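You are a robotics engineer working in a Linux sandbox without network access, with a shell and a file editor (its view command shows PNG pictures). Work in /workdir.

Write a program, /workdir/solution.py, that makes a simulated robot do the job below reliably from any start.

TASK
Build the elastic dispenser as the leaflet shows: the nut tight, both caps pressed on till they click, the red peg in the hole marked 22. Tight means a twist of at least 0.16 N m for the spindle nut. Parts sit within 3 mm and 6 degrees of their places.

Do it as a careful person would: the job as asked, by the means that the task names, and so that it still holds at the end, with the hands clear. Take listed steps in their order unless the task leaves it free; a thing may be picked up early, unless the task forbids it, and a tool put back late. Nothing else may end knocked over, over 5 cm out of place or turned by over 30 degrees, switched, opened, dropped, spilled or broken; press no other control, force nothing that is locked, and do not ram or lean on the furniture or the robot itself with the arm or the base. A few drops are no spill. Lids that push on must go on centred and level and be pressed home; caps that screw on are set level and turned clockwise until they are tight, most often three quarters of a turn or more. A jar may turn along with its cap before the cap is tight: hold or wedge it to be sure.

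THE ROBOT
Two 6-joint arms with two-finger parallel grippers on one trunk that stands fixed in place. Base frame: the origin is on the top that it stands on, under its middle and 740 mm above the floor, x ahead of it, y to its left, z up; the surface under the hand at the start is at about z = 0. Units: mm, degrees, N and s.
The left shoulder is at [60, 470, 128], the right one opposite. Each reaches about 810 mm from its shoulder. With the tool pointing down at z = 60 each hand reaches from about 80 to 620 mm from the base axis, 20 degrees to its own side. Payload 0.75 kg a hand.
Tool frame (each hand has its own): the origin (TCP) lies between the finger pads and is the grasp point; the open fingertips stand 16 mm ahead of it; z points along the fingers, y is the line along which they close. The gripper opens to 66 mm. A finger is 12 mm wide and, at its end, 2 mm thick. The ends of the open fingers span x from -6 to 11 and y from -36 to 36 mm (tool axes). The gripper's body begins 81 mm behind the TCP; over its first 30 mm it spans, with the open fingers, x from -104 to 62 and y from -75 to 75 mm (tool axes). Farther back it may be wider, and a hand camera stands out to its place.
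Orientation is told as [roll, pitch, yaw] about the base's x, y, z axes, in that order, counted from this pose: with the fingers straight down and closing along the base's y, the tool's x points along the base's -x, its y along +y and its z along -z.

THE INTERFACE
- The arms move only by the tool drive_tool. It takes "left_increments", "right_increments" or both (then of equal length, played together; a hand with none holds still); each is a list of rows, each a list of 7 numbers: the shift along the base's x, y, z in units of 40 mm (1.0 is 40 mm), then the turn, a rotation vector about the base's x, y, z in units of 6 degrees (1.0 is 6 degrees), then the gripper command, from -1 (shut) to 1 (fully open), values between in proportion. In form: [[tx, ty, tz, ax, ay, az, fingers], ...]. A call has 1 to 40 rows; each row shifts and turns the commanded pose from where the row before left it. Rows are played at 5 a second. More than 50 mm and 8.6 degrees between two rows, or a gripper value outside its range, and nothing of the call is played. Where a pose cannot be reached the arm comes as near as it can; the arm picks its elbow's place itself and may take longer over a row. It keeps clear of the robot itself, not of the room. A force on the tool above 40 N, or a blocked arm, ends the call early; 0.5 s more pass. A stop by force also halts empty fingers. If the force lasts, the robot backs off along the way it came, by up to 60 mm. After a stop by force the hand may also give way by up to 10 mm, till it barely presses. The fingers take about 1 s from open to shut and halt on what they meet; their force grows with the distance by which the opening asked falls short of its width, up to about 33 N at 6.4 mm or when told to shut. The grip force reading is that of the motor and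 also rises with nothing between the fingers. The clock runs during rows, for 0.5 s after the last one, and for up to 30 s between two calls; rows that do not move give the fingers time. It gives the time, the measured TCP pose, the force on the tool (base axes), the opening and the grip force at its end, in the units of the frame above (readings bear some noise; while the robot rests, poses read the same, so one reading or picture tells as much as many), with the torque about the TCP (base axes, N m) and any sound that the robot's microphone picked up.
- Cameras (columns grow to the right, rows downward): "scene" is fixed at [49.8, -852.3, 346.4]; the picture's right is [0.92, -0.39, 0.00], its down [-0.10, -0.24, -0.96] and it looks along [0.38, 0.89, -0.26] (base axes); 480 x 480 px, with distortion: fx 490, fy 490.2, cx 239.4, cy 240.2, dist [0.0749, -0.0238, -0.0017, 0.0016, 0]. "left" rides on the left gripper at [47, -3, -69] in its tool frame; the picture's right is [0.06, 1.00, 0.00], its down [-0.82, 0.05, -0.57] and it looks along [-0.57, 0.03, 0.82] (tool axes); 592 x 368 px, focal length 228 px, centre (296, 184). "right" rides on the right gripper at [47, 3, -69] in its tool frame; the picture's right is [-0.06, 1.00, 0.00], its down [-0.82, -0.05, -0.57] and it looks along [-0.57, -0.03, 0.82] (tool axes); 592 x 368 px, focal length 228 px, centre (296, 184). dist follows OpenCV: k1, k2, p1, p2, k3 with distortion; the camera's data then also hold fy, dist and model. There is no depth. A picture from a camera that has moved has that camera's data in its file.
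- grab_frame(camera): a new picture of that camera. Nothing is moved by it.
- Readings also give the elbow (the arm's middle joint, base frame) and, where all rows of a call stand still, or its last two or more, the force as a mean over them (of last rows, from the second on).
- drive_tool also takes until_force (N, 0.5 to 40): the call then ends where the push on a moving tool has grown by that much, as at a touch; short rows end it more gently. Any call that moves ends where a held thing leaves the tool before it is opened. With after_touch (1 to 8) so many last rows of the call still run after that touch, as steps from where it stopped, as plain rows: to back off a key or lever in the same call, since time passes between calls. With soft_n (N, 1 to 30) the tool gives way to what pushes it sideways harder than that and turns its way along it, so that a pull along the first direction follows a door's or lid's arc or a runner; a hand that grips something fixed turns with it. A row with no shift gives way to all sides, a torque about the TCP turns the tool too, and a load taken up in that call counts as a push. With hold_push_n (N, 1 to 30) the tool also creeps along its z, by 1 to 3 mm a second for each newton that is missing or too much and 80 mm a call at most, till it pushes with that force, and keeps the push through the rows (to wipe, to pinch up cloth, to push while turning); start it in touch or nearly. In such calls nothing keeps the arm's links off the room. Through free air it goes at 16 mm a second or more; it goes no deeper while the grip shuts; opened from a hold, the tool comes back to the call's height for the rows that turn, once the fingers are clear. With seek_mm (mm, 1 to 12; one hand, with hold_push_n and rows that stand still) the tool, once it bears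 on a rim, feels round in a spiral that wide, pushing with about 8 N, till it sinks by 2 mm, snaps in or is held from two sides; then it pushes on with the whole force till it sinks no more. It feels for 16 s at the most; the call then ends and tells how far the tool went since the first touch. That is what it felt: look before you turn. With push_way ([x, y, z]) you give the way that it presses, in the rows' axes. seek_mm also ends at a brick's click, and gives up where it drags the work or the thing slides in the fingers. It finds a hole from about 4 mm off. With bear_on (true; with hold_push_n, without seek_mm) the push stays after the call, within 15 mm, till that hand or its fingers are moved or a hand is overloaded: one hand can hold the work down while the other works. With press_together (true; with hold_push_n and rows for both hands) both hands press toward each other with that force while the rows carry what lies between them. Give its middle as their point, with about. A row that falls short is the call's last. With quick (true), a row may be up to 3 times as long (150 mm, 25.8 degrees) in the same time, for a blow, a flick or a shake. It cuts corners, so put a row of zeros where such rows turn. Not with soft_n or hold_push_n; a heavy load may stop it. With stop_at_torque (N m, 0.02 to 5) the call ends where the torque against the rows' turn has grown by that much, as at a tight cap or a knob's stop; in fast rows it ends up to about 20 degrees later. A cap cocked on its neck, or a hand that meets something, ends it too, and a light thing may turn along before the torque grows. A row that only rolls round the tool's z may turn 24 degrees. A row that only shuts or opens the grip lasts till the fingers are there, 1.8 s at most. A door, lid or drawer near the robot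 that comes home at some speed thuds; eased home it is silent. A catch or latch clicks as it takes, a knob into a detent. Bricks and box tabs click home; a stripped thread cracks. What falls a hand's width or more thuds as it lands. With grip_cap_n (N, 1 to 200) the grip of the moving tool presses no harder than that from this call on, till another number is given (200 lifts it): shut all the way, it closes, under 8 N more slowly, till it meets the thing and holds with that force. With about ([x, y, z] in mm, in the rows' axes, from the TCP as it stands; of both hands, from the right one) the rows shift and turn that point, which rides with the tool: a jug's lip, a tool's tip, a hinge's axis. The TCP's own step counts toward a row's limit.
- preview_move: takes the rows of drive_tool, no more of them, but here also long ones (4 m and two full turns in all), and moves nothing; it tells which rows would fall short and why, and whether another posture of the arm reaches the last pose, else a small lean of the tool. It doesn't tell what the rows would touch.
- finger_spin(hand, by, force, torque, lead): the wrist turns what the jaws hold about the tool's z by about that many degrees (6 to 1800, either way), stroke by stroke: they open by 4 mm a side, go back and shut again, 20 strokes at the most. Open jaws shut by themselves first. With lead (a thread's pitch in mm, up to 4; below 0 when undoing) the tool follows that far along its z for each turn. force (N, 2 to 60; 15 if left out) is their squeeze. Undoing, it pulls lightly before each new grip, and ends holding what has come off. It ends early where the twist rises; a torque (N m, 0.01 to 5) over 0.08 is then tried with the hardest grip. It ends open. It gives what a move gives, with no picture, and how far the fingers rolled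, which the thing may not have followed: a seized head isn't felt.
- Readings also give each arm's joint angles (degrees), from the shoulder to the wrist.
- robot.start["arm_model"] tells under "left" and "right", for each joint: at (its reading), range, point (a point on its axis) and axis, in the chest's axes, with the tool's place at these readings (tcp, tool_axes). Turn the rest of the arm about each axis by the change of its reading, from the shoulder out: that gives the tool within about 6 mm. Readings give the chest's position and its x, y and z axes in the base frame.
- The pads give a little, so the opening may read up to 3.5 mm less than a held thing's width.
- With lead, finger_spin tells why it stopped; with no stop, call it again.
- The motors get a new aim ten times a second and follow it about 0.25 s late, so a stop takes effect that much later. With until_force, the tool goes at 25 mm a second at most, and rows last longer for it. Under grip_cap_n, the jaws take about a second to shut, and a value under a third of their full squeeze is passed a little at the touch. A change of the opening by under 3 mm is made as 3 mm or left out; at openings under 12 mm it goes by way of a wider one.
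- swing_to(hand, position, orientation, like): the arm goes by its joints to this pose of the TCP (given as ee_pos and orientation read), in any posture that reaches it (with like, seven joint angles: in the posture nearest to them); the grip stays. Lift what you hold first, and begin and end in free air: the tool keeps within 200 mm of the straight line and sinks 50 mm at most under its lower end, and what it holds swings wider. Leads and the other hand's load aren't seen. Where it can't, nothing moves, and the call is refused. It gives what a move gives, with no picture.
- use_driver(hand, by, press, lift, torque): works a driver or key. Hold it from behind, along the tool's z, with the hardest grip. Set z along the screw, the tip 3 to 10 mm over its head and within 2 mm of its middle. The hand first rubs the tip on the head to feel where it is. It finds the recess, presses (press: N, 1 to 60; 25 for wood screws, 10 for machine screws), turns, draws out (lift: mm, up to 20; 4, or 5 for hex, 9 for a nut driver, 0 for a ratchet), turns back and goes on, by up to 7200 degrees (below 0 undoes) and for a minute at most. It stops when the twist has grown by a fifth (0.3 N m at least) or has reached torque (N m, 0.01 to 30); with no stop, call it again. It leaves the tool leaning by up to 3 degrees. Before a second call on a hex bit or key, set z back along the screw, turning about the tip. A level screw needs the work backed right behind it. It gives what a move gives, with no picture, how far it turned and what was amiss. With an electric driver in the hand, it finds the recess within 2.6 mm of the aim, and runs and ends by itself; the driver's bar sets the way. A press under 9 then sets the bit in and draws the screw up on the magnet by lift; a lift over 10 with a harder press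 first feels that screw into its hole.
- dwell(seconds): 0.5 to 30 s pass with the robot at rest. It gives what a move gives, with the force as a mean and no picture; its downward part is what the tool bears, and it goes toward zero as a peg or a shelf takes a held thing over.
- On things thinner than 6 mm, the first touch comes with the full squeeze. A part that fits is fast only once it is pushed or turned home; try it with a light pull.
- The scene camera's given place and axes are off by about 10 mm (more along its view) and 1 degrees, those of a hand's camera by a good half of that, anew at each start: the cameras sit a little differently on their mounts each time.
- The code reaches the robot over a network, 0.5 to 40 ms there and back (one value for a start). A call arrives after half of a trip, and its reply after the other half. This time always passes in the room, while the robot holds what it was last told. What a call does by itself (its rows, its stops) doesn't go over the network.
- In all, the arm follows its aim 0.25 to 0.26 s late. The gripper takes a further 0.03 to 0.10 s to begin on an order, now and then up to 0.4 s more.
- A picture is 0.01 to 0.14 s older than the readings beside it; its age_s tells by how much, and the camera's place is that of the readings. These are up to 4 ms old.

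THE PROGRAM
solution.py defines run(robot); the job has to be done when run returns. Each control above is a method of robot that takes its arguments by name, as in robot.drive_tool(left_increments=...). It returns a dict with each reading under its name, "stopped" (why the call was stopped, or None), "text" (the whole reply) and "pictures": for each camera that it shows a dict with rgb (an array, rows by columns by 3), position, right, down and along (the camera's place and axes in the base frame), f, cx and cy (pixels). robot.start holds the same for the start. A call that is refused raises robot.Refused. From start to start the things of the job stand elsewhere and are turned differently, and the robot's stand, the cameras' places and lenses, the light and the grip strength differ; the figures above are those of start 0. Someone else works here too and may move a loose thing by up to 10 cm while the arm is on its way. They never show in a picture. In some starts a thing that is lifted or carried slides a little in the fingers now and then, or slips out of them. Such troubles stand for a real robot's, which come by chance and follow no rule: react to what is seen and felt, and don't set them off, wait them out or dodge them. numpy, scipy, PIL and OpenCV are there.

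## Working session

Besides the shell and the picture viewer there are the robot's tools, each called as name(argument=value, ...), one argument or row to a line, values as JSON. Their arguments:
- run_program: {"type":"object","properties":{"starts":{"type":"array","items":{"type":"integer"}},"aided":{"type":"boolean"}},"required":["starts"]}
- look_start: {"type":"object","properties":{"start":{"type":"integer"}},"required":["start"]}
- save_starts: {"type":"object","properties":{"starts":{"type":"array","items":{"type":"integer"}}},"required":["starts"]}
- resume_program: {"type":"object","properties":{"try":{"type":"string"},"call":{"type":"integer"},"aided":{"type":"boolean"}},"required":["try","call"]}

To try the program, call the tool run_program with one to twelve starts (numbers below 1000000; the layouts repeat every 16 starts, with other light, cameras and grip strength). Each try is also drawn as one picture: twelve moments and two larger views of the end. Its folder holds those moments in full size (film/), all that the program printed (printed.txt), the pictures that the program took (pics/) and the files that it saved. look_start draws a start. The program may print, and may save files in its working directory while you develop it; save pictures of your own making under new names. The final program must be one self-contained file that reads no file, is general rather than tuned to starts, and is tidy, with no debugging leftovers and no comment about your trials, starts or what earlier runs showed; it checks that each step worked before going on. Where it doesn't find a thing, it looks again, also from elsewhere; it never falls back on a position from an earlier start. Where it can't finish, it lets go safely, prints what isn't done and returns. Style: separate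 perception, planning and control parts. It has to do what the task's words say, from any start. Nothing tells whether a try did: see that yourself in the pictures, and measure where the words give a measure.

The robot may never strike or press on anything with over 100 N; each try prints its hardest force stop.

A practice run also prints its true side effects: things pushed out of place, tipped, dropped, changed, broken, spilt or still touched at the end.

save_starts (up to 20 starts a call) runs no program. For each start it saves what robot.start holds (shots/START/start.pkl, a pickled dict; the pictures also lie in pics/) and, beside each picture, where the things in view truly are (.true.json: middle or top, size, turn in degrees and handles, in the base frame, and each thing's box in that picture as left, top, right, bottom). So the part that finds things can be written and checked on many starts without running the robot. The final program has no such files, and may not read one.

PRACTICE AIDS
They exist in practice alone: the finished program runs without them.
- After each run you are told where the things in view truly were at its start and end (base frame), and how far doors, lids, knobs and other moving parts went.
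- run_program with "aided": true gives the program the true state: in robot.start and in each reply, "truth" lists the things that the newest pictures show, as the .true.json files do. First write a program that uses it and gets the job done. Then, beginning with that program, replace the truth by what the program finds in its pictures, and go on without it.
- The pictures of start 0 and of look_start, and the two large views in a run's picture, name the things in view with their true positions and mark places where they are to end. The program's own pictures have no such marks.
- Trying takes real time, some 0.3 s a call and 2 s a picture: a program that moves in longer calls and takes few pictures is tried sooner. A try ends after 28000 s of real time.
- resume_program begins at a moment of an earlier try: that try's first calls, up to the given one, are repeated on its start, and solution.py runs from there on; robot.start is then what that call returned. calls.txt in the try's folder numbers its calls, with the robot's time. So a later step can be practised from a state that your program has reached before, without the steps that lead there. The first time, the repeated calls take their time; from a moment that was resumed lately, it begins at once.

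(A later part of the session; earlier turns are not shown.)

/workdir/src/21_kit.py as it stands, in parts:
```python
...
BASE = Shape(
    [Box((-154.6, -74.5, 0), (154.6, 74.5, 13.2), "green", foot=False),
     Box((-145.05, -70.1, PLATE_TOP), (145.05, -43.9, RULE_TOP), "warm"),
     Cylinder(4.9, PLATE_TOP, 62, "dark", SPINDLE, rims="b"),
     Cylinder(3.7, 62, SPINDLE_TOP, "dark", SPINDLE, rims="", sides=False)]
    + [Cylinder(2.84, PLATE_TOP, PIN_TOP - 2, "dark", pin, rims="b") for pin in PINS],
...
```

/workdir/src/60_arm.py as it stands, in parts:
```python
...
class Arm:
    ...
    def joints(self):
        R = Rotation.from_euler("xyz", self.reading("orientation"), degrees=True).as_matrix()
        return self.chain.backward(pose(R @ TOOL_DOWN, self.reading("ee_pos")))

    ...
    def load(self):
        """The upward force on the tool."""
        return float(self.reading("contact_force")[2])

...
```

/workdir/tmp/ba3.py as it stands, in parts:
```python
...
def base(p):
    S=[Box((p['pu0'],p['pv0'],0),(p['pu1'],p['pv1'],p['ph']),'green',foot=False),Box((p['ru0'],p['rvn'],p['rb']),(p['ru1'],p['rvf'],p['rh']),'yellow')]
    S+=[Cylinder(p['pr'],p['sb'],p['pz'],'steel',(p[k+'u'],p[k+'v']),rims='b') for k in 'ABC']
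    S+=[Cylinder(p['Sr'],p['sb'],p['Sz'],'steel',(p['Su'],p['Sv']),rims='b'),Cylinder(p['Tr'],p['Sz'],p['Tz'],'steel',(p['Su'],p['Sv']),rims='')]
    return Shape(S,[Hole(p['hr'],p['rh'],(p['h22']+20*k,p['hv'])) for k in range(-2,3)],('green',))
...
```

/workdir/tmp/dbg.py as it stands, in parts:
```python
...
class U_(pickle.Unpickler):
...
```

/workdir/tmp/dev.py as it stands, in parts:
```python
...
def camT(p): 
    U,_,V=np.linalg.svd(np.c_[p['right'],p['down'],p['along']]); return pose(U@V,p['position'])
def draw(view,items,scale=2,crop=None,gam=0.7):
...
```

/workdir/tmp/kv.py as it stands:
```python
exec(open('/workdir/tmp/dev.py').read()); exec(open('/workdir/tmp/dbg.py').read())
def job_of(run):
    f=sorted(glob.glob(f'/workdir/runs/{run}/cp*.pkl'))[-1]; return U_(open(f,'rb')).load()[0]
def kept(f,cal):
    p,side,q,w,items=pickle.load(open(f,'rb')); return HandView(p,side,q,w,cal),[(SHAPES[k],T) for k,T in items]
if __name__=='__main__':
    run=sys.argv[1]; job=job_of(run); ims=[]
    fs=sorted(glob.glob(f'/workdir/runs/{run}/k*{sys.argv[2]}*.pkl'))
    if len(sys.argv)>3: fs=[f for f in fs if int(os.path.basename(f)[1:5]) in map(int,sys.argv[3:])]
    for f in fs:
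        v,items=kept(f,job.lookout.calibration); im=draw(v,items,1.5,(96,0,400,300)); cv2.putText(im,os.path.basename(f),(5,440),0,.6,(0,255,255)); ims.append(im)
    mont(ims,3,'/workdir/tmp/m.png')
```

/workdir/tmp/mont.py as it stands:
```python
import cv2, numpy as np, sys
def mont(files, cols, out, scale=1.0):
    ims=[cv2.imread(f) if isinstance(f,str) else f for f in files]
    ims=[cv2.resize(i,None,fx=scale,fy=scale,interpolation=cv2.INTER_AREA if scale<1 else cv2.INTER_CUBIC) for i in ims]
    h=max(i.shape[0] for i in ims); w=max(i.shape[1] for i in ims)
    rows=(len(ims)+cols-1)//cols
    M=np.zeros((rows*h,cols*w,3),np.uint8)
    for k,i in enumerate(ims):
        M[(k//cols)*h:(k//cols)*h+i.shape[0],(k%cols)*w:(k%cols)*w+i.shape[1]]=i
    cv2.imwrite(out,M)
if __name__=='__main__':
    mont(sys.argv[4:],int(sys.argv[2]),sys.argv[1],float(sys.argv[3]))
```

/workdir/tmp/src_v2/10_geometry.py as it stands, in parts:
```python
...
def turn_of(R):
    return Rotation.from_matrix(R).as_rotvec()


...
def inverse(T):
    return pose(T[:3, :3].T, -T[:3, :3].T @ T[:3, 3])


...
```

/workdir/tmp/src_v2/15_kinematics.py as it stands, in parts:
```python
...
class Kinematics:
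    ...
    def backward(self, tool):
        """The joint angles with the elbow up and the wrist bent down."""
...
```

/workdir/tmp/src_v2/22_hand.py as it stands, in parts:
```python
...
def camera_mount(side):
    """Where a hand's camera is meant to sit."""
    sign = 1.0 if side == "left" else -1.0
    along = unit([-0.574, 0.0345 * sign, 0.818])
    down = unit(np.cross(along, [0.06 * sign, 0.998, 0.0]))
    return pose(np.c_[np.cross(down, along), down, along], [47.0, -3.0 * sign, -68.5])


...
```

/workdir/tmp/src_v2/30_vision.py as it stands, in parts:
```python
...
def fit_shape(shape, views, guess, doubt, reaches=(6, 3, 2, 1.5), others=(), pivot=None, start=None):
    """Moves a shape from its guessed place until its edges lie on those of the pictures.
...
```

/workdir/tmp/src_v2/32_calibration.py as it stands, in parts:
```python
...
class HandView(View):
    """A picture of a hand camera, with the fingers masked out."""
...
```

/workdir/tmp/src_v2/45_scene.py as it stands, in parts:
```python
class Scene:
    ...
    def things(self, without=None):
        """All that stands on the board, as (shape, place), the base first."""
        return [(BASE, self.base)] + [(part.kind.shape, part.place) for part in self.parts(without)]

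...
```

run_program(
  starts=[101,102,103,105,113,115,124,130],
)

```text
start 101: the program ran to its end; ended at 1921 s after 1183 calls; force stops 0; side effects: none; picture: runs/026_start101/film.png
truly, at the start (base frame, mm): dispenser base middle [347.0, -75.0, 49.0], turned -90.0 degrees; brake washer middle [485.0, 61.0, 23.0], turned -90.0 degrees; reel turntable middle [255.0, 162.0, 33.0], turned -99.0 degrees; elastic roll middle [413.0, 208.0, 29.0], turned 101.0 degrees; reel cover middle [496.0, -398.0, 22.0], turned -114.0 degrees; guide roller middle [498.0, -35.0, 24.0], turned -100.0 degrees; guide roller middle [445.0, -257.0, 24.0], turned -110.0 degrees; guide roller middle [521.0, -159.0, 24.0], turned -122.0 degrees; bridge plate middle [252.0, -331.0, 27.0], turned -90.0 degrees; length peg middle [452.0, -99.0, 30.0], turned 152.0 degrees; spindle nut middle [358.0, -450.0, 10.0], turned -25.0 degrees; pin cap middle [314.0, -331.0, 21.0], turned 146.0 degrees; pin cap middle [301.0, -422.0, 21.0], turned 163.0 degrees; teal scrunchie middle [235.0, -508.0, 14.0], its own corners [[222.0, -483.0, 15.0], [211.0, -525.0, 13.0], [255.0, -528.0, 13.0], [248.0, -482.0, 14.0]], 71% lying open; dispenser kit board middle [472.0, -74.0, 14.0], turned -90.0 degrees; small dish middle [235.0, -550.0, 5.0], turned -90.0 degrees
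truly, at the end (base frame, mm): dispenser base middle [344.0, -70.0, 49.0], turned -88.0 degrees; reel turntable middle [359.0, 20.0, 52.0], turned -106.0 degrees; elastic roll middle [359.0, 19.0, 53.0], turned 49.0 degrees; reel cover middle [358.0, 18.0, 59.0], turned -83.0 degrees; guide roller middle [357.0, -115.0, 38.0], turned -137.0 degrees; guide roller middle [359.0, -175.0, 38.0], turned -79.0 degrees; bridge plate middle [369.0, -145.0, 53.0], turned -88.0 degrees; length peg middle [294.0, -157.0, 45.0], turned 166.0 degrees; spindle nut middle [359.0, 20.0, 83.0], turned 131.0 degrees; pin cap middle [358.0, -115.0, 65.0], turned 168.0 degrees; pin cap middle [360.0, -175.0, 65.0], turned -164.0 degrees; teal scrunchie middle [235.0, -508.0, 14.0], its own corners [[222.0, -483.0, 15.0], [211.0, -525.0, 13.0], [255.0, -528.0, 13.0], [248.0, -482.0, 14.0]], 71% lying open; red scrunchie middle [360.0, 364.0, 14.0], its own corners [[337.0, 380.0, 14.0], [340.0, 344.0, 13.0], [384.0, 346.0, 13.0], [383.0, 380.0, 14.0]], 71% lying open; pink hair claw middle [360.0, 446.0, 19.0], turned -90.0 degrees; small dish middle [235.0, -550.0, 5.0], turned -90.0 degrees; brown hair claw middle [235.0, -592.0, 19.0], turned -82.0 degrees
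turntable: no turntable was found
turntable: no turntable was found
turntable: the base was not found
turntable: no turntable was found
elastic roll: the elastic roll is not where it was
elastic roll: the base was not found
spindle nut: a move was refused: row 1 steps farther than a row can; nothing moved
spindle nut: the fingers missed the spindle nut
bridge plate: the right arm was stopped: stopped in row 6 (right hand): the held thing left the tool; the commanded pose is now the measured one
red peg: the red peg is not down on its seat
red peg: the base is not where it was
red peg: the base was not found
END left 0

start 102: the program ran to its end; ended at 1487 s after 779 calls; force stops 0; side effects: none; picture: runs/026_start102/film.png
truly, at the start (base frame, mm): dispenser base middle [355.0, 30.0, 49.0], turned -91.0 degrees; brake washer middle [498.0, 162.0, 23.0], turned -91.0 degrees; reel turntable middle [285.0, 287.0, 33.0], turned -91.0 degrees; elastic roll middle [487.0, 366.0, 29.0], turned -170.0 degrees; reel cover middle [421.0, -341.0, 20.0], turned 80.0 degrees; guide roller middle [511.0, 48.0, 24.0], turned -127.0 degrees; guide roller middle [525.0, -119.0, 24.0], turned 17.0 degrees; guide roller middle [490.0, -48.0, 24.0], turned 45.0 degrees; bridge plate middle [252.0, -223.0, 27.0], turned -91.0 degrees; length peg middle [459.0, -103.0, 30.0], turned 153.0 degrees; spindle nut middle [358.0, -168.0, 20.0], turned 56.0 degrees; pin cap middle [312.0, -239.0, 21.0], turned -79.0 degrees; pin cap middle [307.0, -201.0, 21.0], turned 164.0 degrees; dispenser kit board middle [480.0, 28.0, 14.0], turned -91.0 degrees; teal scrunchie middle [235.0, -408.0, 14.0], its own corners [[222.0, -383.0, 15.0], [211.0, -425.0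, 13.0], [255.0, -428.0, 13.0], [248.0, -382.0, 14.0]], 71% lying open; dispenser leaflet middle [664.0, 23.0, 145.0], turned -91.0 degrees
truly, at the end (base frame, mm): dispenser base middle [355.0, 30.0, 49.0], turned -91.0 degrees; reel turntable middle [374.0, 120.0, 52.0], turned 8.0 degrees; elastic roll middle [374.0, 120.0, 53.0], turned 152.0 degrees; reel cover middle [375.0, 119.0, 59.0], turned 19.0 degrees; guide roller middle [511.0, 48.0, 24.0], turned -127.0 degrees; guide roller middle [525.0, -120.0, 24.0], turned 17.0 degrees; guide roller middle [490.0, -48.0, 24.0], turned 45.0 degrees; bridge plate middle [252.0, -223.0, 27.0], turned -91.0 degrees; length peg middle [459.0, -103.0, 30.0], turned 153.0 degrees; spindle nut middle [375.0, 120.0, 89.0], turned -10.0 degrees; pin cap middle [312.0, -239.0, 21.0], turned -79.0 degrees; pin cap middle [307.0, -201.0, 21.0], turned 164.0 degrees; teal scrunchie middle [235.0, -408.0, 14.0], its own corners [[222.0, -383.0, 15.0], [211.0, -425.0, 13.0], [255.0, -428.0, 13.0], [248.0, -382.0, 14.0]], 71% lying open; brown hair claw middle [235.0, -492.0, 19.0], turned -82.0 degrees; small dish middle [235.0, -450.0, 5.0], turned -90.0 degrees; red scrunchie middle [360.0, 464.0, 14.0], its own corners [[337.0, 480.0, 14.0], [340.0, 444.0, 13.0], [384.0, 446.0, 13.0], [383.0, 480.0, 14.0]], 71% lying open
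elastic roll: the left arm was stopped: stopped in row 4 (left hand): the held thing left the tool; the commanded pose is now the measured one
reel cover: the base is not where it was
reel cover: the base is not where it was
reel cover: the base is not where it was
reel cover: no reel cover was found
spindle nut: a move was refused: row 1 steps farther than a row can; nothing moved
spindle nut: a move was refused: row 1 steps farther than a row can; nothing moved
spindle nut: a move was refused: row 1 steps farther than a row can; nothing moved
spindle nut: a move was refused: row 1 steps farther than a row can; nothing moved
spindle nut: a move was refused: row 1 steps farther than a row can; nothing moved
END left 8

start 103: the program ran to its end; ended at 2247 s after 1428 calls; force stops 0; side effects: none; picture: runs/026_start103/film.png
truly, at the start (base frame, mm): dispenser base middle [329.0, 16.0, 49.0], turned 91.0 degrees; brake washer middle [480.0, 161.0, 23.0], turned -88.0 degrees; reel turntable middle [233.0, 268.0, 33.0], turned 111.0 degrees; elastic roll middle [382.0, 358.0, 29.0], turned 20.0 degrees; reel cover middle [446.0, -299.0, 22.0], turned -151.0 degrees; guide roller middle [402.0, 213.0, 24.0], turned 45.0 degrees; guide roller middle [485.0, 243.0, 24.0], turned -84.0 degrees; guide roller middle [526.0, -23.0, 24.0], turned 20.0 degrees; bridge plate middle [260.0, -239.0, 27.0], turned -88.0 degrees; length peg middle [533.0, -179.0, 30.0], turned -162.0 degrees; spindle nut middle [350.0, -180.0, 20.0], turned -88.0 degrees; pin cap middle [348.0, -336.0, 21.0], turned -95.0 degrees; pin cap middle [310.0, -315.0, 21.0], turned -131.0 degrees; dispenser kit board middle [471.0, 25.0, 14.0], turned -88.0 degrees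; dispenser leaflet middle [654.0, 33.0, 145.0], turned -88.0 degrees; teal scrunchie middle [235.0, -408.0, 14.0], its own corners [[222.0, -383.0, 15.0], [211.0, -425.0, 13.0], [255.0, -428.0, 13.0], [248.0, -382.0, 14.0]], 71% lying open
truly, at the end (base frame, mm): dispenser base middle [327.0, 18.0, 49.0], turned 90.0 degrees; reel turntable middle [309.0, -72.0, 52.0], turned 33.0 degrees; elastic roll middle [308.0, -73.0, 53.0], turned -100.0 degrees; reel cover middle [307.0, -73.0, 59.0], turned -154.0 degrees; guide roller middle [292.0, 92.0, 38.0], turned -152.0 degrees; guide roller middle [314.0, 123.0, 38.0], turned 35.0 degrees; bridge plate middle [304.0, 92.0, 53.0], turned 90.0 degrees; length peg middle [380.0, 103.0, 45.0], turned -131.0 degrees; spindle nut middle [309.0, -72.0, 84.0], turned -148.0 degrees; pin cap middle [314.0, 123.0, 65.0], turned -78.0 degrees; pin cap middle [314.0, 63.0, 65.0], turned -171.0 degrees; teal scrunchie middle [235.0, -408.0, 14.0], its own corners [[222.0, -383.0, 15.0], [211.0, -425.0, 13.0], [255.0, -428.0, 13.0], [248.0, -382.0, 14.0]], 71% lying open; brown hair claw middle [235.0, -492.0, 19.0], turned -82.0 degrees; small dish middle [235.0, -450.0, 5.0], turned -90.0 degrees; red scrunchie middle [360.0, 464.0, 14.0], its own corners [[337.0, 480.0, 14.0], [340.0, 444.0, 13.0], [384.0, 446.0, 13.0], [383.0, 480.0, 14.0]], 71% lying open; order tray middle [405.0, 505.0, 6.0], turned -90.0 degrees
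brake washer: the brake washer cannot be seated as it lies in the fingers
brake washer: the brake washer would not go on
brake washer: the brake washer cannot be seated as it lies in the fingers
reel cover: the reel cover is not where it was
spindle nut: a move was refused: row 1 steps farther than a row can; nothing moved
bridge plate: the bridge plate cannot be seated as it lies in the fingers
bridge plate: the bridge plate cannot be seated as it lies in the fingers
bridge plate: the bridge plate cannot be seated as it lies in the fingers
pin cap: the pin cap is not down on its seat
END left 0

start 105: the program ran to its end; ended at 1473 s after 911 calls; force stops 0; side effects: none; picture: runs/026_start105/film.png
truly, at the start (base frame, mm): dispenser base middle [352.0, 53.0, 49.0], turned -86.0 degrees; brake washer middle [499.0, 154.0, 23.0], turned -91.0 degrees; reel turntable middle [180.0, 239.0, 30.0], turned 82.0 degrees; elastic roll middle [382.0, 317.0, 29.0], turned -24.0 degrees; reel cover middle [456.0, -335.0, 22.0], turned 108.0 degrees; guide roller middle [529.0, 80.0, 24.0], turned -172.0 degrees; guide roller middle [496.0, 42.0, 24.0], turned -91.0 degrees; guide roller middle [472.0, -51.0, 24.0], turned 124.0 degrees; bridge plate middle [255.0, -232.0, 27.0], turned -91.0 degrees; length peg middle [519.0, -160.0, 30.0], turned 47.0 degrees; spindle nut middle [348.0, -179.0, 20.0], turned -91.0 degrees; pin cap middle [308.0, -337.0, 21.0], turned -42.0 degrees; pin cap middle [348.0, -319.0, 21.0], turned -14.0 degrees; dispenser kit board middle [482.0, 19.0, 14.0], turned -91.0 degrees; teal scrunchie middle [235.0, -408.0, 14.0], its own corners [[222.0, -383.0, 15.0], [211.0, -425.0, 13.0], [255.0, -428.0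, 13.0], [248.0, -382.0, 14.0]], 71% lying open; red scrunchie middle [360.0, 464.0, 14.0], its own corners [[337.0, 480.0, 14.0], [340.0, 444.0, 13.0], [384.0, 446.0, 13.0], [383.0, 480.0, 14.0]], 71% lying open
truly, at the end (base frame, mm): dispenser base middle [351.0, 54.0, 49.0], turned -86.0 degrees; reel turntable middle [362.0, 145.0, 52.0], turned -101.0 degrees; elastic roll middle [362.0, 146.0, 53.0], turned -148.0 degrees; reel cover middle [362.0, 147.0, 59.0], turned -2.0 degrees; guide roller middle [371.0, -50.0, 38.0], turned 122.0 degrees; guide roller middle [391.0, -18.0, 38.0], turned -106.0 degrees; guide roller middle [367.0, 10.0, 38.0], turned 166.0 degrees; bridge plate middle [379.0, -20.0, 53.0], turned -86.0 degrees; length peg middle [348.0, -52.0, 33.0], turned 162.0 degrees; spindle nut middle [362.0, 145.0, 85.0], turned 61.0 degrees; pin cap middle [371.0, -50.0, 65.0], turned -18.0 degrees; pin cap middle [366.0, 10.0, 65.0], turned 11.0 degrees; teal scrunchie middle [235.0, -408.0, 14.0], its own corners [[222.0, -383.0, 15.0], [211.0, -425.0, 13.0], [255.0, -428.0, 13.0], [248.0, -382.0, 14.0]], 71% lying open; brown hair claw middle [235.0, -492.0, 19.0], turned -82.0 degrees; small dish middle [235.0, -450.0, 5.0], turned -90.0 degrees; red scrunchie middle [360.0, 464.0, 14.0], its own corners [[337.0, 480.0, 14.0], [340.0, 444.0, 13.0], [384.0, 446.0, 13.0], [383.0, 480.0, 14.0]], 71% lying open
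spindle nut: the spindle nut is not where it was
red peg: the red peg is not down on its seat
red peg: the red peg is not where it was
red peg: there is no way to move the red peg
red peg: there is no way to move the red peg
red peg: there is no way to move the red peg
END left 1

start 113: the program ran to its end; ended at 1307 s after 778 calls; force stops 0; side effects: none; picture: runs/026_start113/film.png
truly, at the start (base frame, mm): dispenser base middle [360.0, 30.0, 49.0], turned -90.0 degrees; brake washer middle [500.0, 165.0, 23.0], turned -90.0 degrees; reel turntable middle [279.0, 351.0, 33.0], turned 108.0 degrees; elastic roll middle [472.0, 273.0, 29.0], turned -7.0 degrees; reel cover middle [460.0, -206.0, 22.0], turned 8.0 degrees; guide roller middle [493.0, -65.0, 24.0], turned -23.0 degrees; guide roller middle [517.0, -115.0, 24.0], turned -6.0 degrees; guide roller middle [500.0, -21.0, 24.0], turned -90.0 degrees; bridge plate middle [263.0, -225.0, 27.0], turned -90.0 degrees; length peg middle [462.0, 65.0, 30.0], turned 77.0 degrees; spindle nut middle [355.0, -170.0, 20.0], turned -90.0 degrees; pin cap middle [374.0, -302.0, 21.0], turned 61.0 degrees; pin cap middle [371.0, -365.0, 9.0], turned 57.0 degrees; dispenser kit board middle [485.0, 30.0, 14.0], turned -90.0 degrees; dispenser leaflet middle [669.0, 30.0, 145.0], turned -90.0 degrees; teal scrunchie middle [235.0, -408.0, 14.0], its own corners [[223.0, -383.0, 15.0], [211.0, -425.0, 13.0], [255.0, -428.0, 13.0], [248.0, -382.0, 14.0]], 71% lying open
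truly, at the end (base frame, mm): dispenser base middle [360.0, 30.0, 49.0], turned -90.0 degrees; reel turntable middle [378.0, 120.0, 52.0], turned 86.0 degrees; elastic roll middle [379.0, 120.0, 53.0], turned -28.0 degrees; reel cover middle [460.0, -207.0, 22.0], turned 5.0 degrees; guide roller middle [372.0, -15.0, 38.0], turned -23.0 degrees; guide roller middle [517.0, -115.0, 24.0], turned -6.0 degrees; guide roller middle [394.0, -45.0, 38.0], turned -81.0 degrees; bridge plate middle [263.0, -225.0, 27.0], turned -90.0 degrees; length peg middle [462.0, 65.0, 30.0], turned 77.0 degrees; spindle nut middle [378.0, 120.0, 83.0], turned -170.0 degrees; pin cap middle [374.0, -302.0, 21.0], turned 62.0 degrees; pin cap middle [371.0, -365.0, 9.0], turned 57.0 degrees; teal scrunchie middle [235.0, -408.0, 14.0], its own corners [[223.0, -383.0, 15.0], [211.0, -425.0, 13.0], [255.0, -428.0, 13.0], [248.0, -382.0, 14.0]], 71% lying open; brown hair claw middle [235.0, -492.0, 19.0], turned -82.0 degrees; small dish middle [235.0, -450.0, 5.0], turned -90.0 degrees; red scrunchie middle [360.0, 464.0, 14.0], its own corners [[337.0, 480.0, 14.0], [340.0, 444.0, 13.0], [384.0, 447.0, 13.0], [383.0, 480.0, 14.0]], 71% lying open
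brake washer: the fingers missed the brake washer
reel cover: the base is not where it was
guide roller: the base is not where it was
guide roller: the base was not found
guide roller: the base is not where it was
guide roller: the base is not where it was
guide roller: the base is not where it was
END left 6

start 115: the program ran to its end; ended at 1844 s after 1142 calls; force stops 0; side effects: none; picture: runs/026_start115/film.png
truly, at the start (base frame, mm): dispenser base middle [360.0, 80.0, 49.0], turned -90.0 degrees; brake washer middle [500.0, 215.0, 23.0], turned -90.0 degrees; reel turntable middle [180.0, 309.0, 30.0], turned -109.0 degrees; elastic roll middle [414.0, 422.0, 29.0], turned 4.0 degrees; reel cover middle [476.0, -252.0, 22.0], turned -25.0 degrees; guide roller middle [468.0, 268.0, 24.0], turned 159.0 degrees; guide roller middle [409.0, 296.0, 24.0], turned 36.0 degrees; guide roller middle [532.0, 49.0, 24.0], turned 163.0 degrees; bridge plate middle [263.0, -175.0, 27.0], turned -90.0 degrees; length peg middle [457.0, 169.0, 30.0], turned 113.0 degrees; spindle nut middle [323.0, -302.0, 8.0], turned -170.0 degrees; pin cap middle [348.0, -131.0, 21.0], turned 21.0 degrees; pin cap middle [383.0, -227.0, 21.0], turned -113.0 degrees; dispenser kit board middle [485.0, 80.0, 14.0], turned -90.0 degrees; dispenser leaflet middle [669.0, 80.0, 145.0], turned -90.0 degrees; red scrunchie middle [360.0, 514.0, 14.0], its own corners [[337.0, 530.0, 14.0], [340.0, 494.0, 13.0], [384.0, 496.0, 13.0], [383.0, 530.0, 14.0]], 71% lying open
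truly, at the end (base frame, mm): dispenser base middle [360.0, 80.0, 49.0], turned -90.0 degrees; reel turntable middle [378.0, 170.0, 52.0], turned -151.0 degrees; elastic roll middle [378.0, 170.0, 53.0], turned -25.0 degrees; reel cover middle [377.0, 170.0, 59.0], turned 151.0 degrees; guide roller middle [372.0, -25.0, 38.0], turned 90.0 degrees; guide roller middle [394.0, 5.0, 38.0], turned -23.0 degrees; guide roller middle [372.0, 35.0, 38.0], turned 154.0 degrees; bridge plate middle [383.0, 5.0, 53.0], turned -90.0 degrees; length peg middle [307.0, -5.0, 45.0], turned 75.0 degrees; spindle nut middle [378.0, 170.0, 83.0], turned 135.0 degrees; pin cap middle [372.0, 35.0, 65.0], turned 34.0 degrees; pin cap middle [372.0, -25.0, 65.0], turned -104.0 degrees; brown hair claw middle [235.0, -442.0, 19.0], turned -82.0 degrees; teal scrunchie middle [235.0, -358.0, 14.0], its own corners [[222.0, -333.0, 15.0], [211.0, -375.0, 13.0], [255.0, -378.0, 13.0], [248.0, -332.0, 14.0]], 71% lying open; small dish middle [235.0, -400.0, 5.0], turned -90.0 degrees; red scrunchie middle [360.0, 514.0, 14.0], its own corners [[337.0, 530.0, 14.0], [340.0, 494.0, 13.0], [384.0, 496.0, 13.0], [383.0, 530.0, 14.0]], 71% lying open
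reel cover: the reel cover is not where it was
guide roller: the guide roller is not down on its seat
guide roller: the guide roller is not where it was
guide roller: the guide roller is not where it was
guide roller: the guide roller is not where it was
guide roller: the guide roller is not where it was
red peg: the red peg is not down on its seat
red peg: the base is not where it was
red peg: the base is not where it was
red peg: the base was not found
red peg: the base was not found
END left 1

start 124: the program ran to its end; ended at 1414 s after 895 calls; force stops 0; side effects: none; picture: runs/026_start124/film.png
truly, at the start (base frame, mm): dispenser base middle [360.0, 30.0, 49.0], turned -90.0 degrees; brake washer middle [500.0, 165.0, 23.0], turned -90.0 degrees; reel turntable middle [190.0, 269.0, 32.0], turned -71.0 degrees; elastic roll middle [458.0, 362.0, 29.0], turned 96.0 degrees; reel cover middle [481.0, -298.0, 22.0], turned -49.0 degrees; guide roller middle [461.0, 18.0, 24.0], turned 102.0 degrees; guide roller middle [476.0, -173.0, 24.0], turned 138.0 degrees; guide roller middle [526.0, -99.0, 24.0], turned 85.0 degrees; bridge plate middle [263.0, -225.0, 27.0], turned -90.0 degrees; length peg middle [483.0, 95.0, 30.0], turned -157.0 degrees; spindle nut middle [362.0, -210.0, 20.0], turned 84.0 degrees; pin cap middle [364.0, -351.0, 9.0], turned -7.0 degrees; pin cap middle [332.0, -324.0, 21.0], turned -84.0 degrees; dispenser kit board middle [485.0, 30.0, 14.0], turned -90.0 degrees; teal scrunchie middle [235.0, -408.0, 14.0], its own corners [[222.0, -383.0, 15.0], [211.0, -425.0, 13.0], [255.0, -428.0, 13.0], [248.0, -382.0, 14.0]], 71% lying open; dispenser leaflet middle [669.0, 30.0, 145.0], turned -90.0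 degrees
truly, at the end (base frame, mm): dispenser base middle [359.0, 31.0, 49.0], turned -90.0 degrees; reel turntable middle [377.0, 120.0, 52.0], turned -11.0 degrees; elastic roll middle [376.0, 120.0, 53.0], turned 65.0 degrees; reel cover middle [377.0, 120.0, 59.0], turned 92.0 degrees; guide roller middle [371.0, -14.0, 38.0], turned 72.0 degrees; guide roller middle [372.0, -75.0, 38.0], turned 149.0 degrees; guide roller middle [394.0, -44.0, 38.0], turned 176.0 degrees; bridge plate middle [383.0, -45.0, 53.0], turned -90.0 degrees; length peg middle [307.0, -54.0, 45.0], turned 173.0 degrees; spindle nut middle [377.0, 121.0, 83.0], turned 103.0 degrees; pin cap middle [372.0, -74.0, 66.0], turned -26.0 degrees; pin cap middle [372.0, -14.0, 65.0], turned -53.0 degrees; teal scrunchie middle [235.0, -408.0, 14.0], its own corners [[222.0, -383.0, 15.0], [211.0, -425.0, 13.0], [255.0, -428.0, 13.0], [248.0, -382.0, 14.0]], 71% lying open; small dish middle [235.0, -450.0, 5.0], turned -90.0 degrees; brown hair claw middle [235.0, -492.0, 19.0], turned -82.0 degrees; red scrunchie middle [360.0, 464.0, 14.0], its own corners [[337.0, 480.0, 14.0], [340.0, 444.0, 13.0], [384.0, 446.0, 13.0], [383.0, 480.0, 14.0]], 71% lying open
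brake washer: the brake washer is not in the fingers as it should be
brake washer: the base is not where it was
brake washer: the base was not found
brake washer: the base is not where it was
END left 0

start 130: the program ran to its end; ended at 637 s after 283 calls; force stops 0; side effects: none; picture: runs/026_start130/film.png
truly, at the start (base frame, mm): dispenser base middle [352.0, -3.0, 49.0], turned -88.0 degrees; brake washer middle [500.0, 115.0, 23.0], turned -90.0 degrees; reel turntable middle [286.0, 284.0, 33.0], turned -73.0 degrees; elastic roll middle [484.0, 290.0, 29.0], turned 161.0 degrees; reel cover middle [457.0, -320.0, 22.0], turned -74.0 degrees; guide roller middle [508.0, 24.0, 24.0], turned 83.0 degrees; guide roller middle [510.0, -27.0, 24.0], turned 31.0 degrees; guide roller middle [461.0, -95.0, 24.0], turned -70.0 degrees; bridge plate middle [263.0, -275.0, 27.0], turned -90.0 degrees; length peg middle [463.0, -213.0, 30.0], turned 12.0 degrees; spindle nut middle [330.0, -279.0, 20.0], turned 76.0 degrees; pin cap middle [364.0, -347.0, 21.0], turned 119.0 degrees; pin cap middle [328.0, -403.0, 9.0], turned 119.0 degrees; dispenser kit board middle [485.0, -20.0, 14.0], turned -90.0 degrees; teal scrunchie middle [235.0, -458.0, 14.0], its own corners [[222.0, -433.0, 15.0], [211.0, -475.0, 13.0], [255.0, -478.0, 13.0], [248.0, -432.0, 14.0]], 71% lying open; dispenser leaflet middle [669.0, -20.0, 145.0], turned -90.0 degrees
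truly, at the end (base frame, mm): dispenser base middle [352.0, -3.0, 49.0], turned -88.0 degrees; brake washer middle [366.0, 88.0, 71.0], turned -140.0 degrees; reel turntable middle [286.0, 284.0, 33.0], turned -73.0 degrees; elastic roll middle [484.0, 290.0, 29.0], turned 161.0 degrees; reel cover middle [457.0, -320.0, 22.0], turned -74.0 degrees; guide roller middle [508.0, 24.0, 24.0], turned 83.0 degrees; guide roller middle [510.0, -27.0, 24.0], turned 31.0 degrees; guide roller middle [461.0, -95.0, 24.0], turned -70.0 degrees; bridge plate middle [263.0, -275.0, 27.0], turned -90.0 degrees; length peg middle [463.0, -213.0, 30.0], turned 12.0 degrees; spindle nut middle [330.0, -279.0, 20.0], turned 76.0 degrees; pin cap middle [364.0, -347.0, 21.0], turned 119.0 degrees; pin cap middle [328.0, -403.0, 9.0], turned 119.0 degrees; teal scrunchie middle [235.0, -458.0, 14.0], its own corners [[222.0, -433.0, 15.0], [211.0, -475.0, 13.0], [255.0, -478.0, 13.0], [248.0, -432.0, 14.0]], 71% lying open; small dish middle [235.0, -500.0, 5.0], turned -90.0 degrees; brown hair claw middle [235.0, -542.0, 19.0], turned -82.0 degrees
brake washer: the left arm was stopped: stopped in row 4 (left hand): the held thing left the tool; the commanded pose is now the measured one
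brake washer: the fingers missed the brake washer
brake washer: the fingers missed the brake washer
brake washer: the fingers missed the brake washer
brake washer: the brake washer is not down on its seat
END left 12
```

```bash
cd /workdir; sed -i 's/^    run=sys.argv\[1\]; job/    run=sys.argv[1]; job/' tmp/kv.py; grep -v "  lower\|  q6\|  push" runs/026_start113/dbg.txt | cut -c1-230 | sed -n 1,150p
```

```text
0 == brake washer  clock 0.0 cpu 0
50 base s0.62 n2038 moved [ 0.3 -1.1 -0. ] 0.2
50 stock turntable[281 347  33]t0m1.06 cover[ 458 -205   25]t0m0.73 plate[ 262 -227   26]t2m0.71 nut[ 356 -172   24]t4m0.80 washer[501 159  20]t1m1.07 roller[498 -23  29]t1m1.00 roller[493 -65  25]t1m0.82 roller[ 519 -115   28]t1m
54 inspect washer[500 160  24]t1m1.11
54 plan left final True tilt 7 cost 2.0
57 above washer[500 160  24]t1m1.13 moved [-0.   0.6 -0.3] arm [-1.  -0.3 19. ]
61 at grasp [-0.8 -0.  -0.5]
62 width 30.3 force 33.3
62 TROUBLE the fingers missed the brake washer
90 base s0.57 n2207 moved [ 0.3  0.6 -0. ] -0.1
90 stock turntable[280 348  32]t0m1.07 cover[ 461 -204   25]t0m0.76 plate[ 263 -228   25]t1m0.76 roll[473 268  29]t0m1.10 nut[ 354 -172   19]t5m0.91 washer[500 159  23]t0m1.05 roller[497 -23  30]t1m1.09 roller[ 517 -116   24]t3m0.
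95 base s0.84 n772 moved [-0.5 -0.2  0. ] -0.1
95   base near s0.94 n458 d[0.3 0.7 1.2]
95   base near s0.89 n381 d[0.1 0.  0.5]
95 seat None None
99 inspect washer[500 159  23]t1m1.09
99 plan left final True tilt 1 cost 2.0
102 above washer[500 159  24]t1m1.13 moved [0.1 0.5 0.2] arm [-0.2  0.1 19.3]
105 at grasp [-0.2 -0.6  0.7]
106 width 32.6 force 33.0
111   in fingers s0.83 n89 turn[ 0.1 -8.1  0. ] shift[-3.8  0.   3.5]
111   base near s0.91 n152 d[ 0.4 -0.2  1. ]
111 hover [ 0.1  3.2 70.2] lean 7.9 yaw 0.0
114   in fingers s0.81 n87 turn[-0.  -1.5  0. ] shift[-0.2 -0.1  0.3]
114   base near s0.99 n136 d[ 0.3 -0.5  1.5]
114 hover [-0.8  0.3 70.4] lean 1.4 yaw 0.0
114 == hover brake washer  clock 296.6 cpu 128
123 missed [-0.7  1.   6.9]
129 missed [0.4 1.4 9. ]
135 missed [ 0.9 -1.1 11. ]
141 missed [-0.7  0.6 10.1]
147 missed [-2.3 -1.5 12.1]
150   in fingers s0.78 n79 turn[ 0.  -3.1 -0. ] shift[ 2.2  0.1 -3.3]
150   base near s0.98 n234 d[ 0.7 -0.3  1.4]
150 hover [-1.9  2.2 73.5] lean 3.0 yaw -0.0
153   in fingers s0.79 n80 turn[0.1 0.2 0. ] shift[ 0.1 -0.  -0.1]
153   base near s0.98 n240 d[ 0.8 -0.4  1.3]
153 hover [ 0.1  1.  71.1] lean 0.3 yaw 0.0
153 == hover brake washer  clock 338.6 cpu 130
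163 entered [-0.7 -0.2 41.7] F[-1.  1.  1.]
172 down 0.4 [-0.8  0.3  1.1] F[-1.  2.  3.]
178 base s0.78 n735 moved [ 0.1 -0.1  0. ] -0.0
178   base near s0.89 n453 d[0.4 0.3 0.8]
178   base near s0.76 n332 d[ 0.1 -0.1  0.7]
178 seat washer[377 116  29]t1m1.11 [-0.3 -0.7  0. ]
178 == turntable  clock 366.8 cpu 131
182 inspect turntable[281 348  33]t0m1.01
182 plan left final True tilt 0 cost 1.2
185 above turntable[280 348  33]t0m1.10 moved [-0.1  0.3 -0.5] arm [-0.5 -0.4 32.2]
191 at grasp [-0.5  0.2 -0.6]
192 width 20.7 force 32.7
196   in fingers s0.96 n153 turn[ 0.1 -0.1 -0. ] shift[ 0.1  0.2 -0.3]
196   base near s1.00 n241 d[0.  0.2 0.3]
196 hover [ 1.6 -1.  64.3] lean 0.3 yaw 0.0
196 == hover turntable  clock 397.0 cpu 134
205 entered [ 0.5 -0.  35.9] F[ 2. -0.  1.]
213 down -0.6 [-0.1 -0.1  0.1] F[ 1. -0.  1.]
219 base s0.81 n888 moved [-0.2 -0.7  0. ] 0.1
219   base near s0.82 n497 d[0.6 1.  1.2]
219   base near s0.90 n442 d[0.3 0.3 0.8]
219 seat turntable[377 115  53]t0m0.70 [ 0.3 -0.6  0.4]
219 == elastic roll  clock 423.8 cpu 136
223 inspect roll[473 268  30]t0m1.02
223 plan left final True tilt 0 cost 2.2
226 above roll[473 268  29]t0m1.03 moved [-0.1  0.1 -0.5] arm [-0.2 -0.8 28.2]
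231 at grasp [ 0.2  0.8 -0.3]
232 width 30.6 force 33.8
236   in fingers s0.91 n174 turn[ 0.5 -0.2 -0. ] shift[-0.6 -0.1 -1. ]
236   base near s0.99 n246 d[0.2 0.7 0.4]
236 hover [ 0.8 -1.3 62. ] lean 0.4 yaw 0.0
236 == hover elastic roll  clock 451.8 cpu 140
247 entered [-0.3  0.5 29.6] F[ 0. -1. -0.]
253 down 0.3 [0.4 0.7 1. ] F[0. 0. 0.]
259 base s0.89 n848 moved [0.1 0.6 0. ] -0.0
259   base near s0.89 n489 d[0.4 0.5 0.8]
259   base near s0.91 n379 d[0.2 0.1 0.7]
259 seat roll[378 116  52]t0m0.90 [-0.1  0.4  0.3]
259 == reel cover  clock 478.3 cpu 141
264 inspect cover[ 459 -206   26]t0m0.95
264 plan right final True tilt 32 cost 6.7
267 above cover[ 460 -207   24]t1m0.99 moved [ 0.7 -1.5 -1.8] arm [-1.9  0.3 23.6]
272 at grasp [-0.3 -0.2 -0.9]
273 width 46.9 force 32.5
277   in fingers s0.88 n202 turn[-0.2 -0.   0.2] shift[-0.6 -0.1  0.1]
277   base near s0.94 n17 d[-0.5  1.1  0.8]
277 TROUBLE the base is not where it was
280   in fingers s0.90 n207 turn[-0.2 -0.   0.3] shift[-0.4 -0.  -0.2]
316 base s0.85 n2001 moved [-0.1 -0.5 -0. ] -0.0
316 stock cover[ 459 -207   21]t0m0.83 plate[305  21  17]t2m0.98 nut[ 354 -171   22]t5m0.88 roller[ 519 -114   26]t9m0.81 roller[495 -63  24]t1m0.76 roller[502 -23  24]t1m0.73 cap[ 369 -365   10]t1m0.81 cap[ 372 -301   21]t0m0.68 
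320 base s0.90 n885 moved [0.1 0.5 0. ] 0.0
320   base near s0.91 n518 d[0.3 0.3 1. ]
320   base near s0.94 n395 d[0.3 0.4 0.7]
320 seat cover[378 115  45]t2m0.77 [  0.5  -0.6 -12.7]
320 == spindle nut  clock 615.4 cpu 178
325 inspect nut[ 355 -171   23]t7m0.81
325 plan right final False tilt 7 cost 4.3
328 above nut[ 355 -172   20]t6m0.81 moved [ 0.  -1.1 -2.4] arm [ 0.4  0.4 28.2]
333 at grasp [ 0.  -0.5  0.8]
334 width 40.8 force 33.1
337   in fingers s0.84 n94 turn[-0.2  7.3  0. ] shift[ 0.9 -0.1 -1.9]
347 inspect nut[237   1  20]t0m0.85
347 plan left final True tilt 0 cost 0.5
351 above nut[237   2  20]t0m1.12 moved [0.1 0.6 0.2] arm [ 0.4 -2.7 27.6]
356 at grasp [-0.5 -0.6  0.1]
357 width 37.7 force 32.9
361   in fingers s0.87 n97 turn[-0.   1.3  0. ] shift[ 0.2  0.  -1. ]
361   base near s0.97 n246 d[0.1 0.3 0.5]
361 hover [ 0.1 -1.3 27. ] lean 0.8 yaw 0.0
361 == hover spindle nut  clock 692.4 cpu 193
367 entered [-0.3  0.3  9.1] F[ 1. -1.  1.]
368 down 0.1 [-0.1  0.3  8.1] F[0. 1. 4.]
374 base s0.85 n836 moved [0.4 0.1 0. ] -0.0
374   base near s0.90 n538 d[0.3 0.2 0.9]
374   base near s0.84 n322 d[0.2 0.3 0.7]
374 seat nut[378 116  90]t0m1.05 [ 0.2 -0.1  8. ]
374 == fasten spindle nut  clock 708.5 cpu 194
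388 stroke h 8.3 m1.00 off [ 0.1 -0.5  1.5] lean 0.5 F[-2.  3.  0.] w38.8 idle 0.02
396   turned off [ 1.  -0.3  0.7] F[-2.  1. -0.] T0.07
403 stroke h 7.4 m0.97 off [ 0.  -0.7  3.5] lean 0.3 F[-3.  2. -0.] w40.1 idle 0.03
413   turned off [1.3 0.2 2.3] F[1. 0. 0.] T0.04
420 stroke h 6.5 m1.02 off [-0.2 -0.8  3.4] lean 0.4 F[-0. -0.  2.] w40.8 idle 0.05
428   turned off [1.3 0.  2.6] F[0. 0. 0.] T0.03
435 stroke h 5.6 m1.08 off [ 0.4 -0.9  4.4] lean 0.3 F[ 1. -1.  0.] w39.1 idle 0.04
443   turned off [1.3 0.  3.4] F[ 0. -2. -0.] T0.03
450 stroke h 4.3 m1.02 off [ 0.  -0.5  5. ] lean 0.4 F[-1.  2.  0.] w37.7 idle 0.06
458   turned off [ 0.9 -0.2  4. ] F[-1.  1. -0.] T0.07
465 stroke h 3.2 m1.01 off [-0.1 -0.6  5.5] lean 0.1 F[-1.  1.  0.] w39.1 idle 0.06
473   turned off [ 0.4 -0.3  4.4] F[ 1. -1.  1.] T0.08
480 stroke h 2.3 m1.00 off [-0.1 -0.6  5.8] lean 0.2 F[-2.  1. -1.] w40.8 idle 0.04
516   turned off [ 0.7 -0.3  4.8] F[-2.  2.  1.] T0.08
523 stroke h 1.4 m1.01 off [0.2 0.  6.7] lean 0.3 F[-2.  2. -1.] w40.5 idle 0.04
564   turned off [0.6 0.5 5.6] F[-2.  0.  1.] T0.35
570 base s0.87 n858 moved [-0.1 -0.4  0. ] -0.1
570   base near s0.90 n537 d[0.3 0.4 0.9]
570   base near s0.84 n328 d[0.2 0.1 0.6]
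570 seat nut[378 116  82]t1m0.72 [-0.2 -0.1  0.9]
570 == guide roller  clock 910.7 cpu 198
575 inspect roller[493 -65  27]t1m0.87
575 plan right final True tilt 9 cost 3.1
578 above roller[494 -65  27]t1m0.91 moved [ 0.9 -0.1  0.4] arm [ 0.4 -0.6 30.8]
583 at grasp [-1.1 -1.5 -3. ]
584 width 18.4 force 32.7
588   in fingers s0.92 n68 turn[-0.1  0.9  0.1] shift[ 1.  -0.1  0.5]
588   base near s0.88 n258 d[0.4 2.7 0.7]
588 hover [ 0.4 -5.1 51.9] lean 0.9 yaw -0.0
591   in fingers s0.85 n64 turn[ 0.1  0.1 -0.1] shift[ 0. -0. -0.]
591   base near s0.88 n262 d[0.3 2.5 0.9]
591 hover [-1.2  1.  51.1] lean 0.2 yaw -0.0
591 == hover guide roller  clock 943.9 cpu 201
597 entered [ 0.3  0.2 33.9] F[0. 0. 1.]
```

```bash
cd /workdir && cat > tmp/tr.sh <<'EOF'
#!/bin/bash
# usage: tr.sh run [context] : lines before each trouble
grep -v "  lower\|  q6\|  push\|stock" runs/$1/dbg.txt | cut -c1-130 | grep -B${2:-3} TROUBLE
EOF
chmod +x tmp/tr.sh; tmp/tr.sh 026_start113 3 | tail -22; echo; tmp/tr.sh 026_start124 4; echo; tmp/tr.sh 026_start115 3; grep -h -A4 "above washer" runs/026*/dbg.txt runs/023*/dbg.txt| grep -c . ; for r in runs/026* runs/023*; do grep -v lower $r/dbg.txt | grep -A2 "above washer" | grep width | tr '\n' ' '; echo; done
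```

```text
62 TROUBLE the fingers missed the brake washer
--
273 width 46.9 force 32.5
277   in fingers s0.88 n202 turn[-0.2 -0.   0.2] shift[-0.6 -0.1  0.1]
277   base near s0.94 n17 d[-0.5  1.1  0.8]
277 TROUBLE the base is not where it was
--
634 entered [ 0.3 -0.3 33.3] F[ 1.  1. -1.]
642 down -0.2 [ 0.9 -0.5  0.5] F[-0. -1.  4.]
648 base s0.52 n425 moved [0.4 0.9 0. ] 0.3
648 TROUBLE the base is not where it was
676 base s0.52 n1477 moved [ 0.6 -3.1 -0. ] 0.3
676 TROUBLE the base was not found
704 base s0.55 n1748 moved [ 0.5 -0.8 -0. ] 0.0
708 base s0.55 n446 moved [-0.   1.8  0. ] 0.2
708 TROUBLE the base is not where it was
736 base s0.80 n1771 moved [-0.8 -1.5  0. ] -0.1
741 base s0.54 n447 moved [0.8 3.3 0. ] 0.3
741 TROUBLE the base is not where it was
769 base s0.55 n1537 moved [ 0.3 -0.1 -0. ] 0.2
774 base s0.53 n438 moved [0.8 3.2 0. ] 0.1
774 TROUBLE the base is not where it was

54 plan left final True tilt 0 cost 1.8
57 above washer[497 161  26]t1m1.06 moved [ 0.3  0.6 -0.7] arm [-1.1 -0.5 18.4]
60 at grasp [ 0.5  1.1 -1.6]
61 width 32.2 force 32.8
65 TROUBLE the brake washer is not in the fingers as it should be
93 base s0.75 n2955 moved [-0.7 -0.2 -0. ] 0.4
98 base s0.54 n484 moved [ 0.3 -1.3  0. ] 0.1
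98 TROUBLE the base is not where it was
126 base s0.52 n1411 moved [ 2.3 -0.7  0. ] -0.0
126 TROUBLE the base was not found
154 base s0.62 n2305 moved [0.3 0.2 0. ] -0.3
158 base s0.54 n487 moved [ 0.4 -1.6  0. ] 0.3
158 TROUBLE the base is not where it was

176 inspect cover[ 481 -250   21]t0m1.08
176 plan right final False tilt 0 cost 4.9
179 above cover[ 484 -253   21]t1m-0.00 moved [ 2.7 -2.9  0.1] arm [-0.1  1.4 25.1]
179 TROUBLE the reel cover is not where it was
--
590   base near s0.88 n332 d[ 0.1 -0.1 -0.1]
590   base near s0.80 n331 d[-0.1  0.1  0.2]
590 seat None None
590 TROUBLE the guide roller is not down on its seat
--
622 seat roller[399   7  38]t0m1.03 [0.  0.5 0. ]
622 == guide roller  clock 1003.0 cpu 173
627 inspect roller[471 271  23]t1m0.00
627 TROUBLE the guide roller is not where it was
--
659   base near s0.85 n337 d[ 0.  -0.  -0.1]
659 seat None None
664 inspect roller[471 270  23]t1m0.00
664 TROUBLE the guide roller is not where it was
--
696   base near s0.87 n350 d[ 0.  -0.  -0.1]
696 seat None None
701 inspect roller[471 271  23]t0m0.00
701 TROUBLE the guide roller is not where it was
--
733   base near s0.82 n324 d[0.  0.  0.1]
733 seat None None
738 inspect roller[471 271  23]t1m0.00
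738 TROUBLE the guide roller is not where it was
--
1018   base near s0.75 n269 d[0.1 0.3 0.9]
1018   base near s0.79 n270 d[-0.4  0.4  1.1]
1018 seat peg[314  -2  53]t2m0.67 [-1.4  2.5  7.1]
1018 TROUBLE the red peg is not down on its seat
1046 base s0.72 n1755 moved [-1.3 -0.4  0. ] 0.1
1050 base s0.47 n449 moved [-2.8 -1.3  0. ] 0.3
1050 TROUBLE the base is not where it was
1078 base s0.60 n1067 moved [-3.2 -0.3  0. ] 0.1
1082 base s0.37 n260 moved [-4.2 -5.1  0. ] -0.3
1082 TROUBLE the base is not where it was
1110 base s0.40 n923 moved [-7.9 -4.4  0.1] 0.7
1110 TROUBLE the base was not found
1138 base s0.36 n920 moved [-7.8 -5.7  0.1] 0.8
1138 TROUBLE the base was not found
113
61 width 32.8 force 32.9 
62 width 32.7 force 33.1 
62 width 33.3 force 22.8 117 width 33.7 force 23.0 324 width 32.7 force 24.0 380 width 33.3 force 22.6 
62 width 33.0 force 24.0 
62 width 30.3 force 33.3 106 width 32.6 force 33.0 
61 width 33.4 force 21.9 
61 width 32.2 force 32.8 206 width 32.9 force 30.9 
62 width 32.5 force 32.8 108 width 31.0 force 31.6 153 width 30.7 force 29.9 198 width 30.4 force 33.4 243 width 32.9 force 30.9 
62 width 33.0 force 30.6 
62 width 33.4 force 20.1 
```

```bash
cd /workdir && ls runs/026_start115/pics | tail -8; ls runs/026_start115/pics | wc -l; cat runs/026_start115/pics/$(ls runs/026_start115/pics | grep json | tail -1); tail -3 runs/026_start115/calls.txt | cut -c1-250; du -sh runs; df -h /workdir | tail -1
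```

```text
968_right.json
968_right.png
978_right.json
978_right.png
980_right.json
980_right.png
983_right.json
983_right.png
552
{"position": [343.3, -56.6, 178.3], "right": [-0.7381, 0.6737, -0.0369], "down": [0.5491, 0.6316, 0.5473], "along": [0.392, 0.3837, -0.8362], "f": 227.5, "cx": 296.0, "cy": 184.0, "age_s": 0.044}1140 1839.3 s drive_tool
1141 1840.4 s drive_tool
1142 1844.4 s drive_tool
1.7G	runs
/dev/vda        252G  3.7G   78G   5% /
```

```bash
cd /workdir && cat > tmp/pv.py <<'EOF'
# views from a run's pics folder
exec(open('/workdir/tmp/dev.py').read()); exec(open('/workdir/tmp/dbg.py').read())
from PIL import Image
def note(t,level=1):
    if VERB[0]: print(t)
VERB=[True]
def cp(run,call=10**6):
    f=[f for f in sorted(glob.glob(f'/workdir/runs/{run}/cp*.pkl')) if int(f[-8:-4])<=call][-1]; return U_(open(f,'rb')).load()
def pic_files(run):
    fs=glob.glob(f'/workdir/runs/{run}/pics/*_left.png')+glob.glob(f'/workdir/runs/{run}/pics/*_right.png')
    return sorted((int(os.path.basename(f).split('_')[0]),f) for f in fs)
def view_of(f,cal,opening=66.0):
    side='left' if 'left' in os.path.basename(f) else 'right'; j=json.load(open(f[:-4]+'.json')); j['rgb']=np.asarray(Image.open(f).convert('RGB'))
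    tool=camT(j)@inverse(camera_mount(side)); return HandView(j,side,cal.chains[side].backward(tool),opening,cal)
def views_at(run,calls,cal,opening=66.0):
    return [view_of(f,cal,opening) for n,f in pic_files(run) if n in calls]
EOF
cat > tmp/t1.py <<'EOF'
exec(open('/workdir/tmp/pv.py').read())
print([n for n,f in pic_files('026_start115')][-70:])
ims=[]
for run,lo,hi in (('026_start115',1046,1050),('026_start115',1078,1082),('026_start124',93,98)):
    job=cp(run,max(lo,100) if run[-1]=='5' else 300)[0]; sc=job.lookout.scene
    vs=views_at(run,range(lo+1,hi+1),job.lookout.calibration)
    for v in vs:
        f=fit_shape(BASE,[v],sc.base,(6,6,4,1,1,2),(12,8,5,3,2,1.5),sc.things()[1:1+len(sc.fitted)])
        print(run,v.side,v.joints.round(),f.support,f.count,(f.place-sc.base)[:3,3],np.degrees(turn_of(f.place[:3,:3]@sc.base[:3,:3].T)))
        ims.append(draw(v,sc.things()[:1+len(sc.fitted)],1.1))
mont(ims,2,'/workdir/tmp/m.png')
EOF
export OMP_NUM_THREADS=1 OPENBLAS_NUM_THREADS=1; python tmp/t1.py
```

```text
[968, 978, 980, 983, 1002, 1004, 1007, 1009, 1012, 1023, 1026, 1029, 1032, 1043, 1045, 1048, 1070, 1072, 1077, 1079, 1081, 1083, 1085, 1087, 1090, 1092, 1094, 1096, 1098, 1100, 1102, 1104, 1109, 1112, 1114, 1116, 1118, 1120, 1123, 1125, 1127, 1129, 1131, 1133, 1135, 1137, 1142, 1144, 1146, 1148, 1150, 1152, 1155, 1157, 1159, 1161, 1163, 1165, 1171, 1173, 1175, 1177, 1179, 1181, 1184, 1186, 1188, 1190, 1192, 1194]
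026_start115 left [62. 39. 55.  0. 87.  1.] 0.7981366459627329 257 [0.4 1.5 2.1] [ 0.3 -0.3  0.1]
026_start115 left [14. 13. 78.  0. 90. 37.] 0.0 0 [0. 0. 0.] [ 0.  0. -0.]
026_start115 left [ 13. -14. 110.   0.  85.  36.] 1.0 16 [0.8 0.  0.2] [-0.  -0.   0.1]
026_start124 left [ 45. -31. 124.  -0.  87.  70.] 0.9913793103448276 115 [2.1 3.4 0.1] [ 0.  -0.4  0. ]
026_start124 left [71.  8. 86. -0. 87. 95.] 0.9947552447552448 569 [-0.6  4.1  0.5] [ 0.4 -0.6  0.1]
026_start124 left [48. 11. 80. -0. 88. 73.] 0.9527777777777777 343 [0.  1.7 1.4] [ 0.2 -1.   0. ]
```

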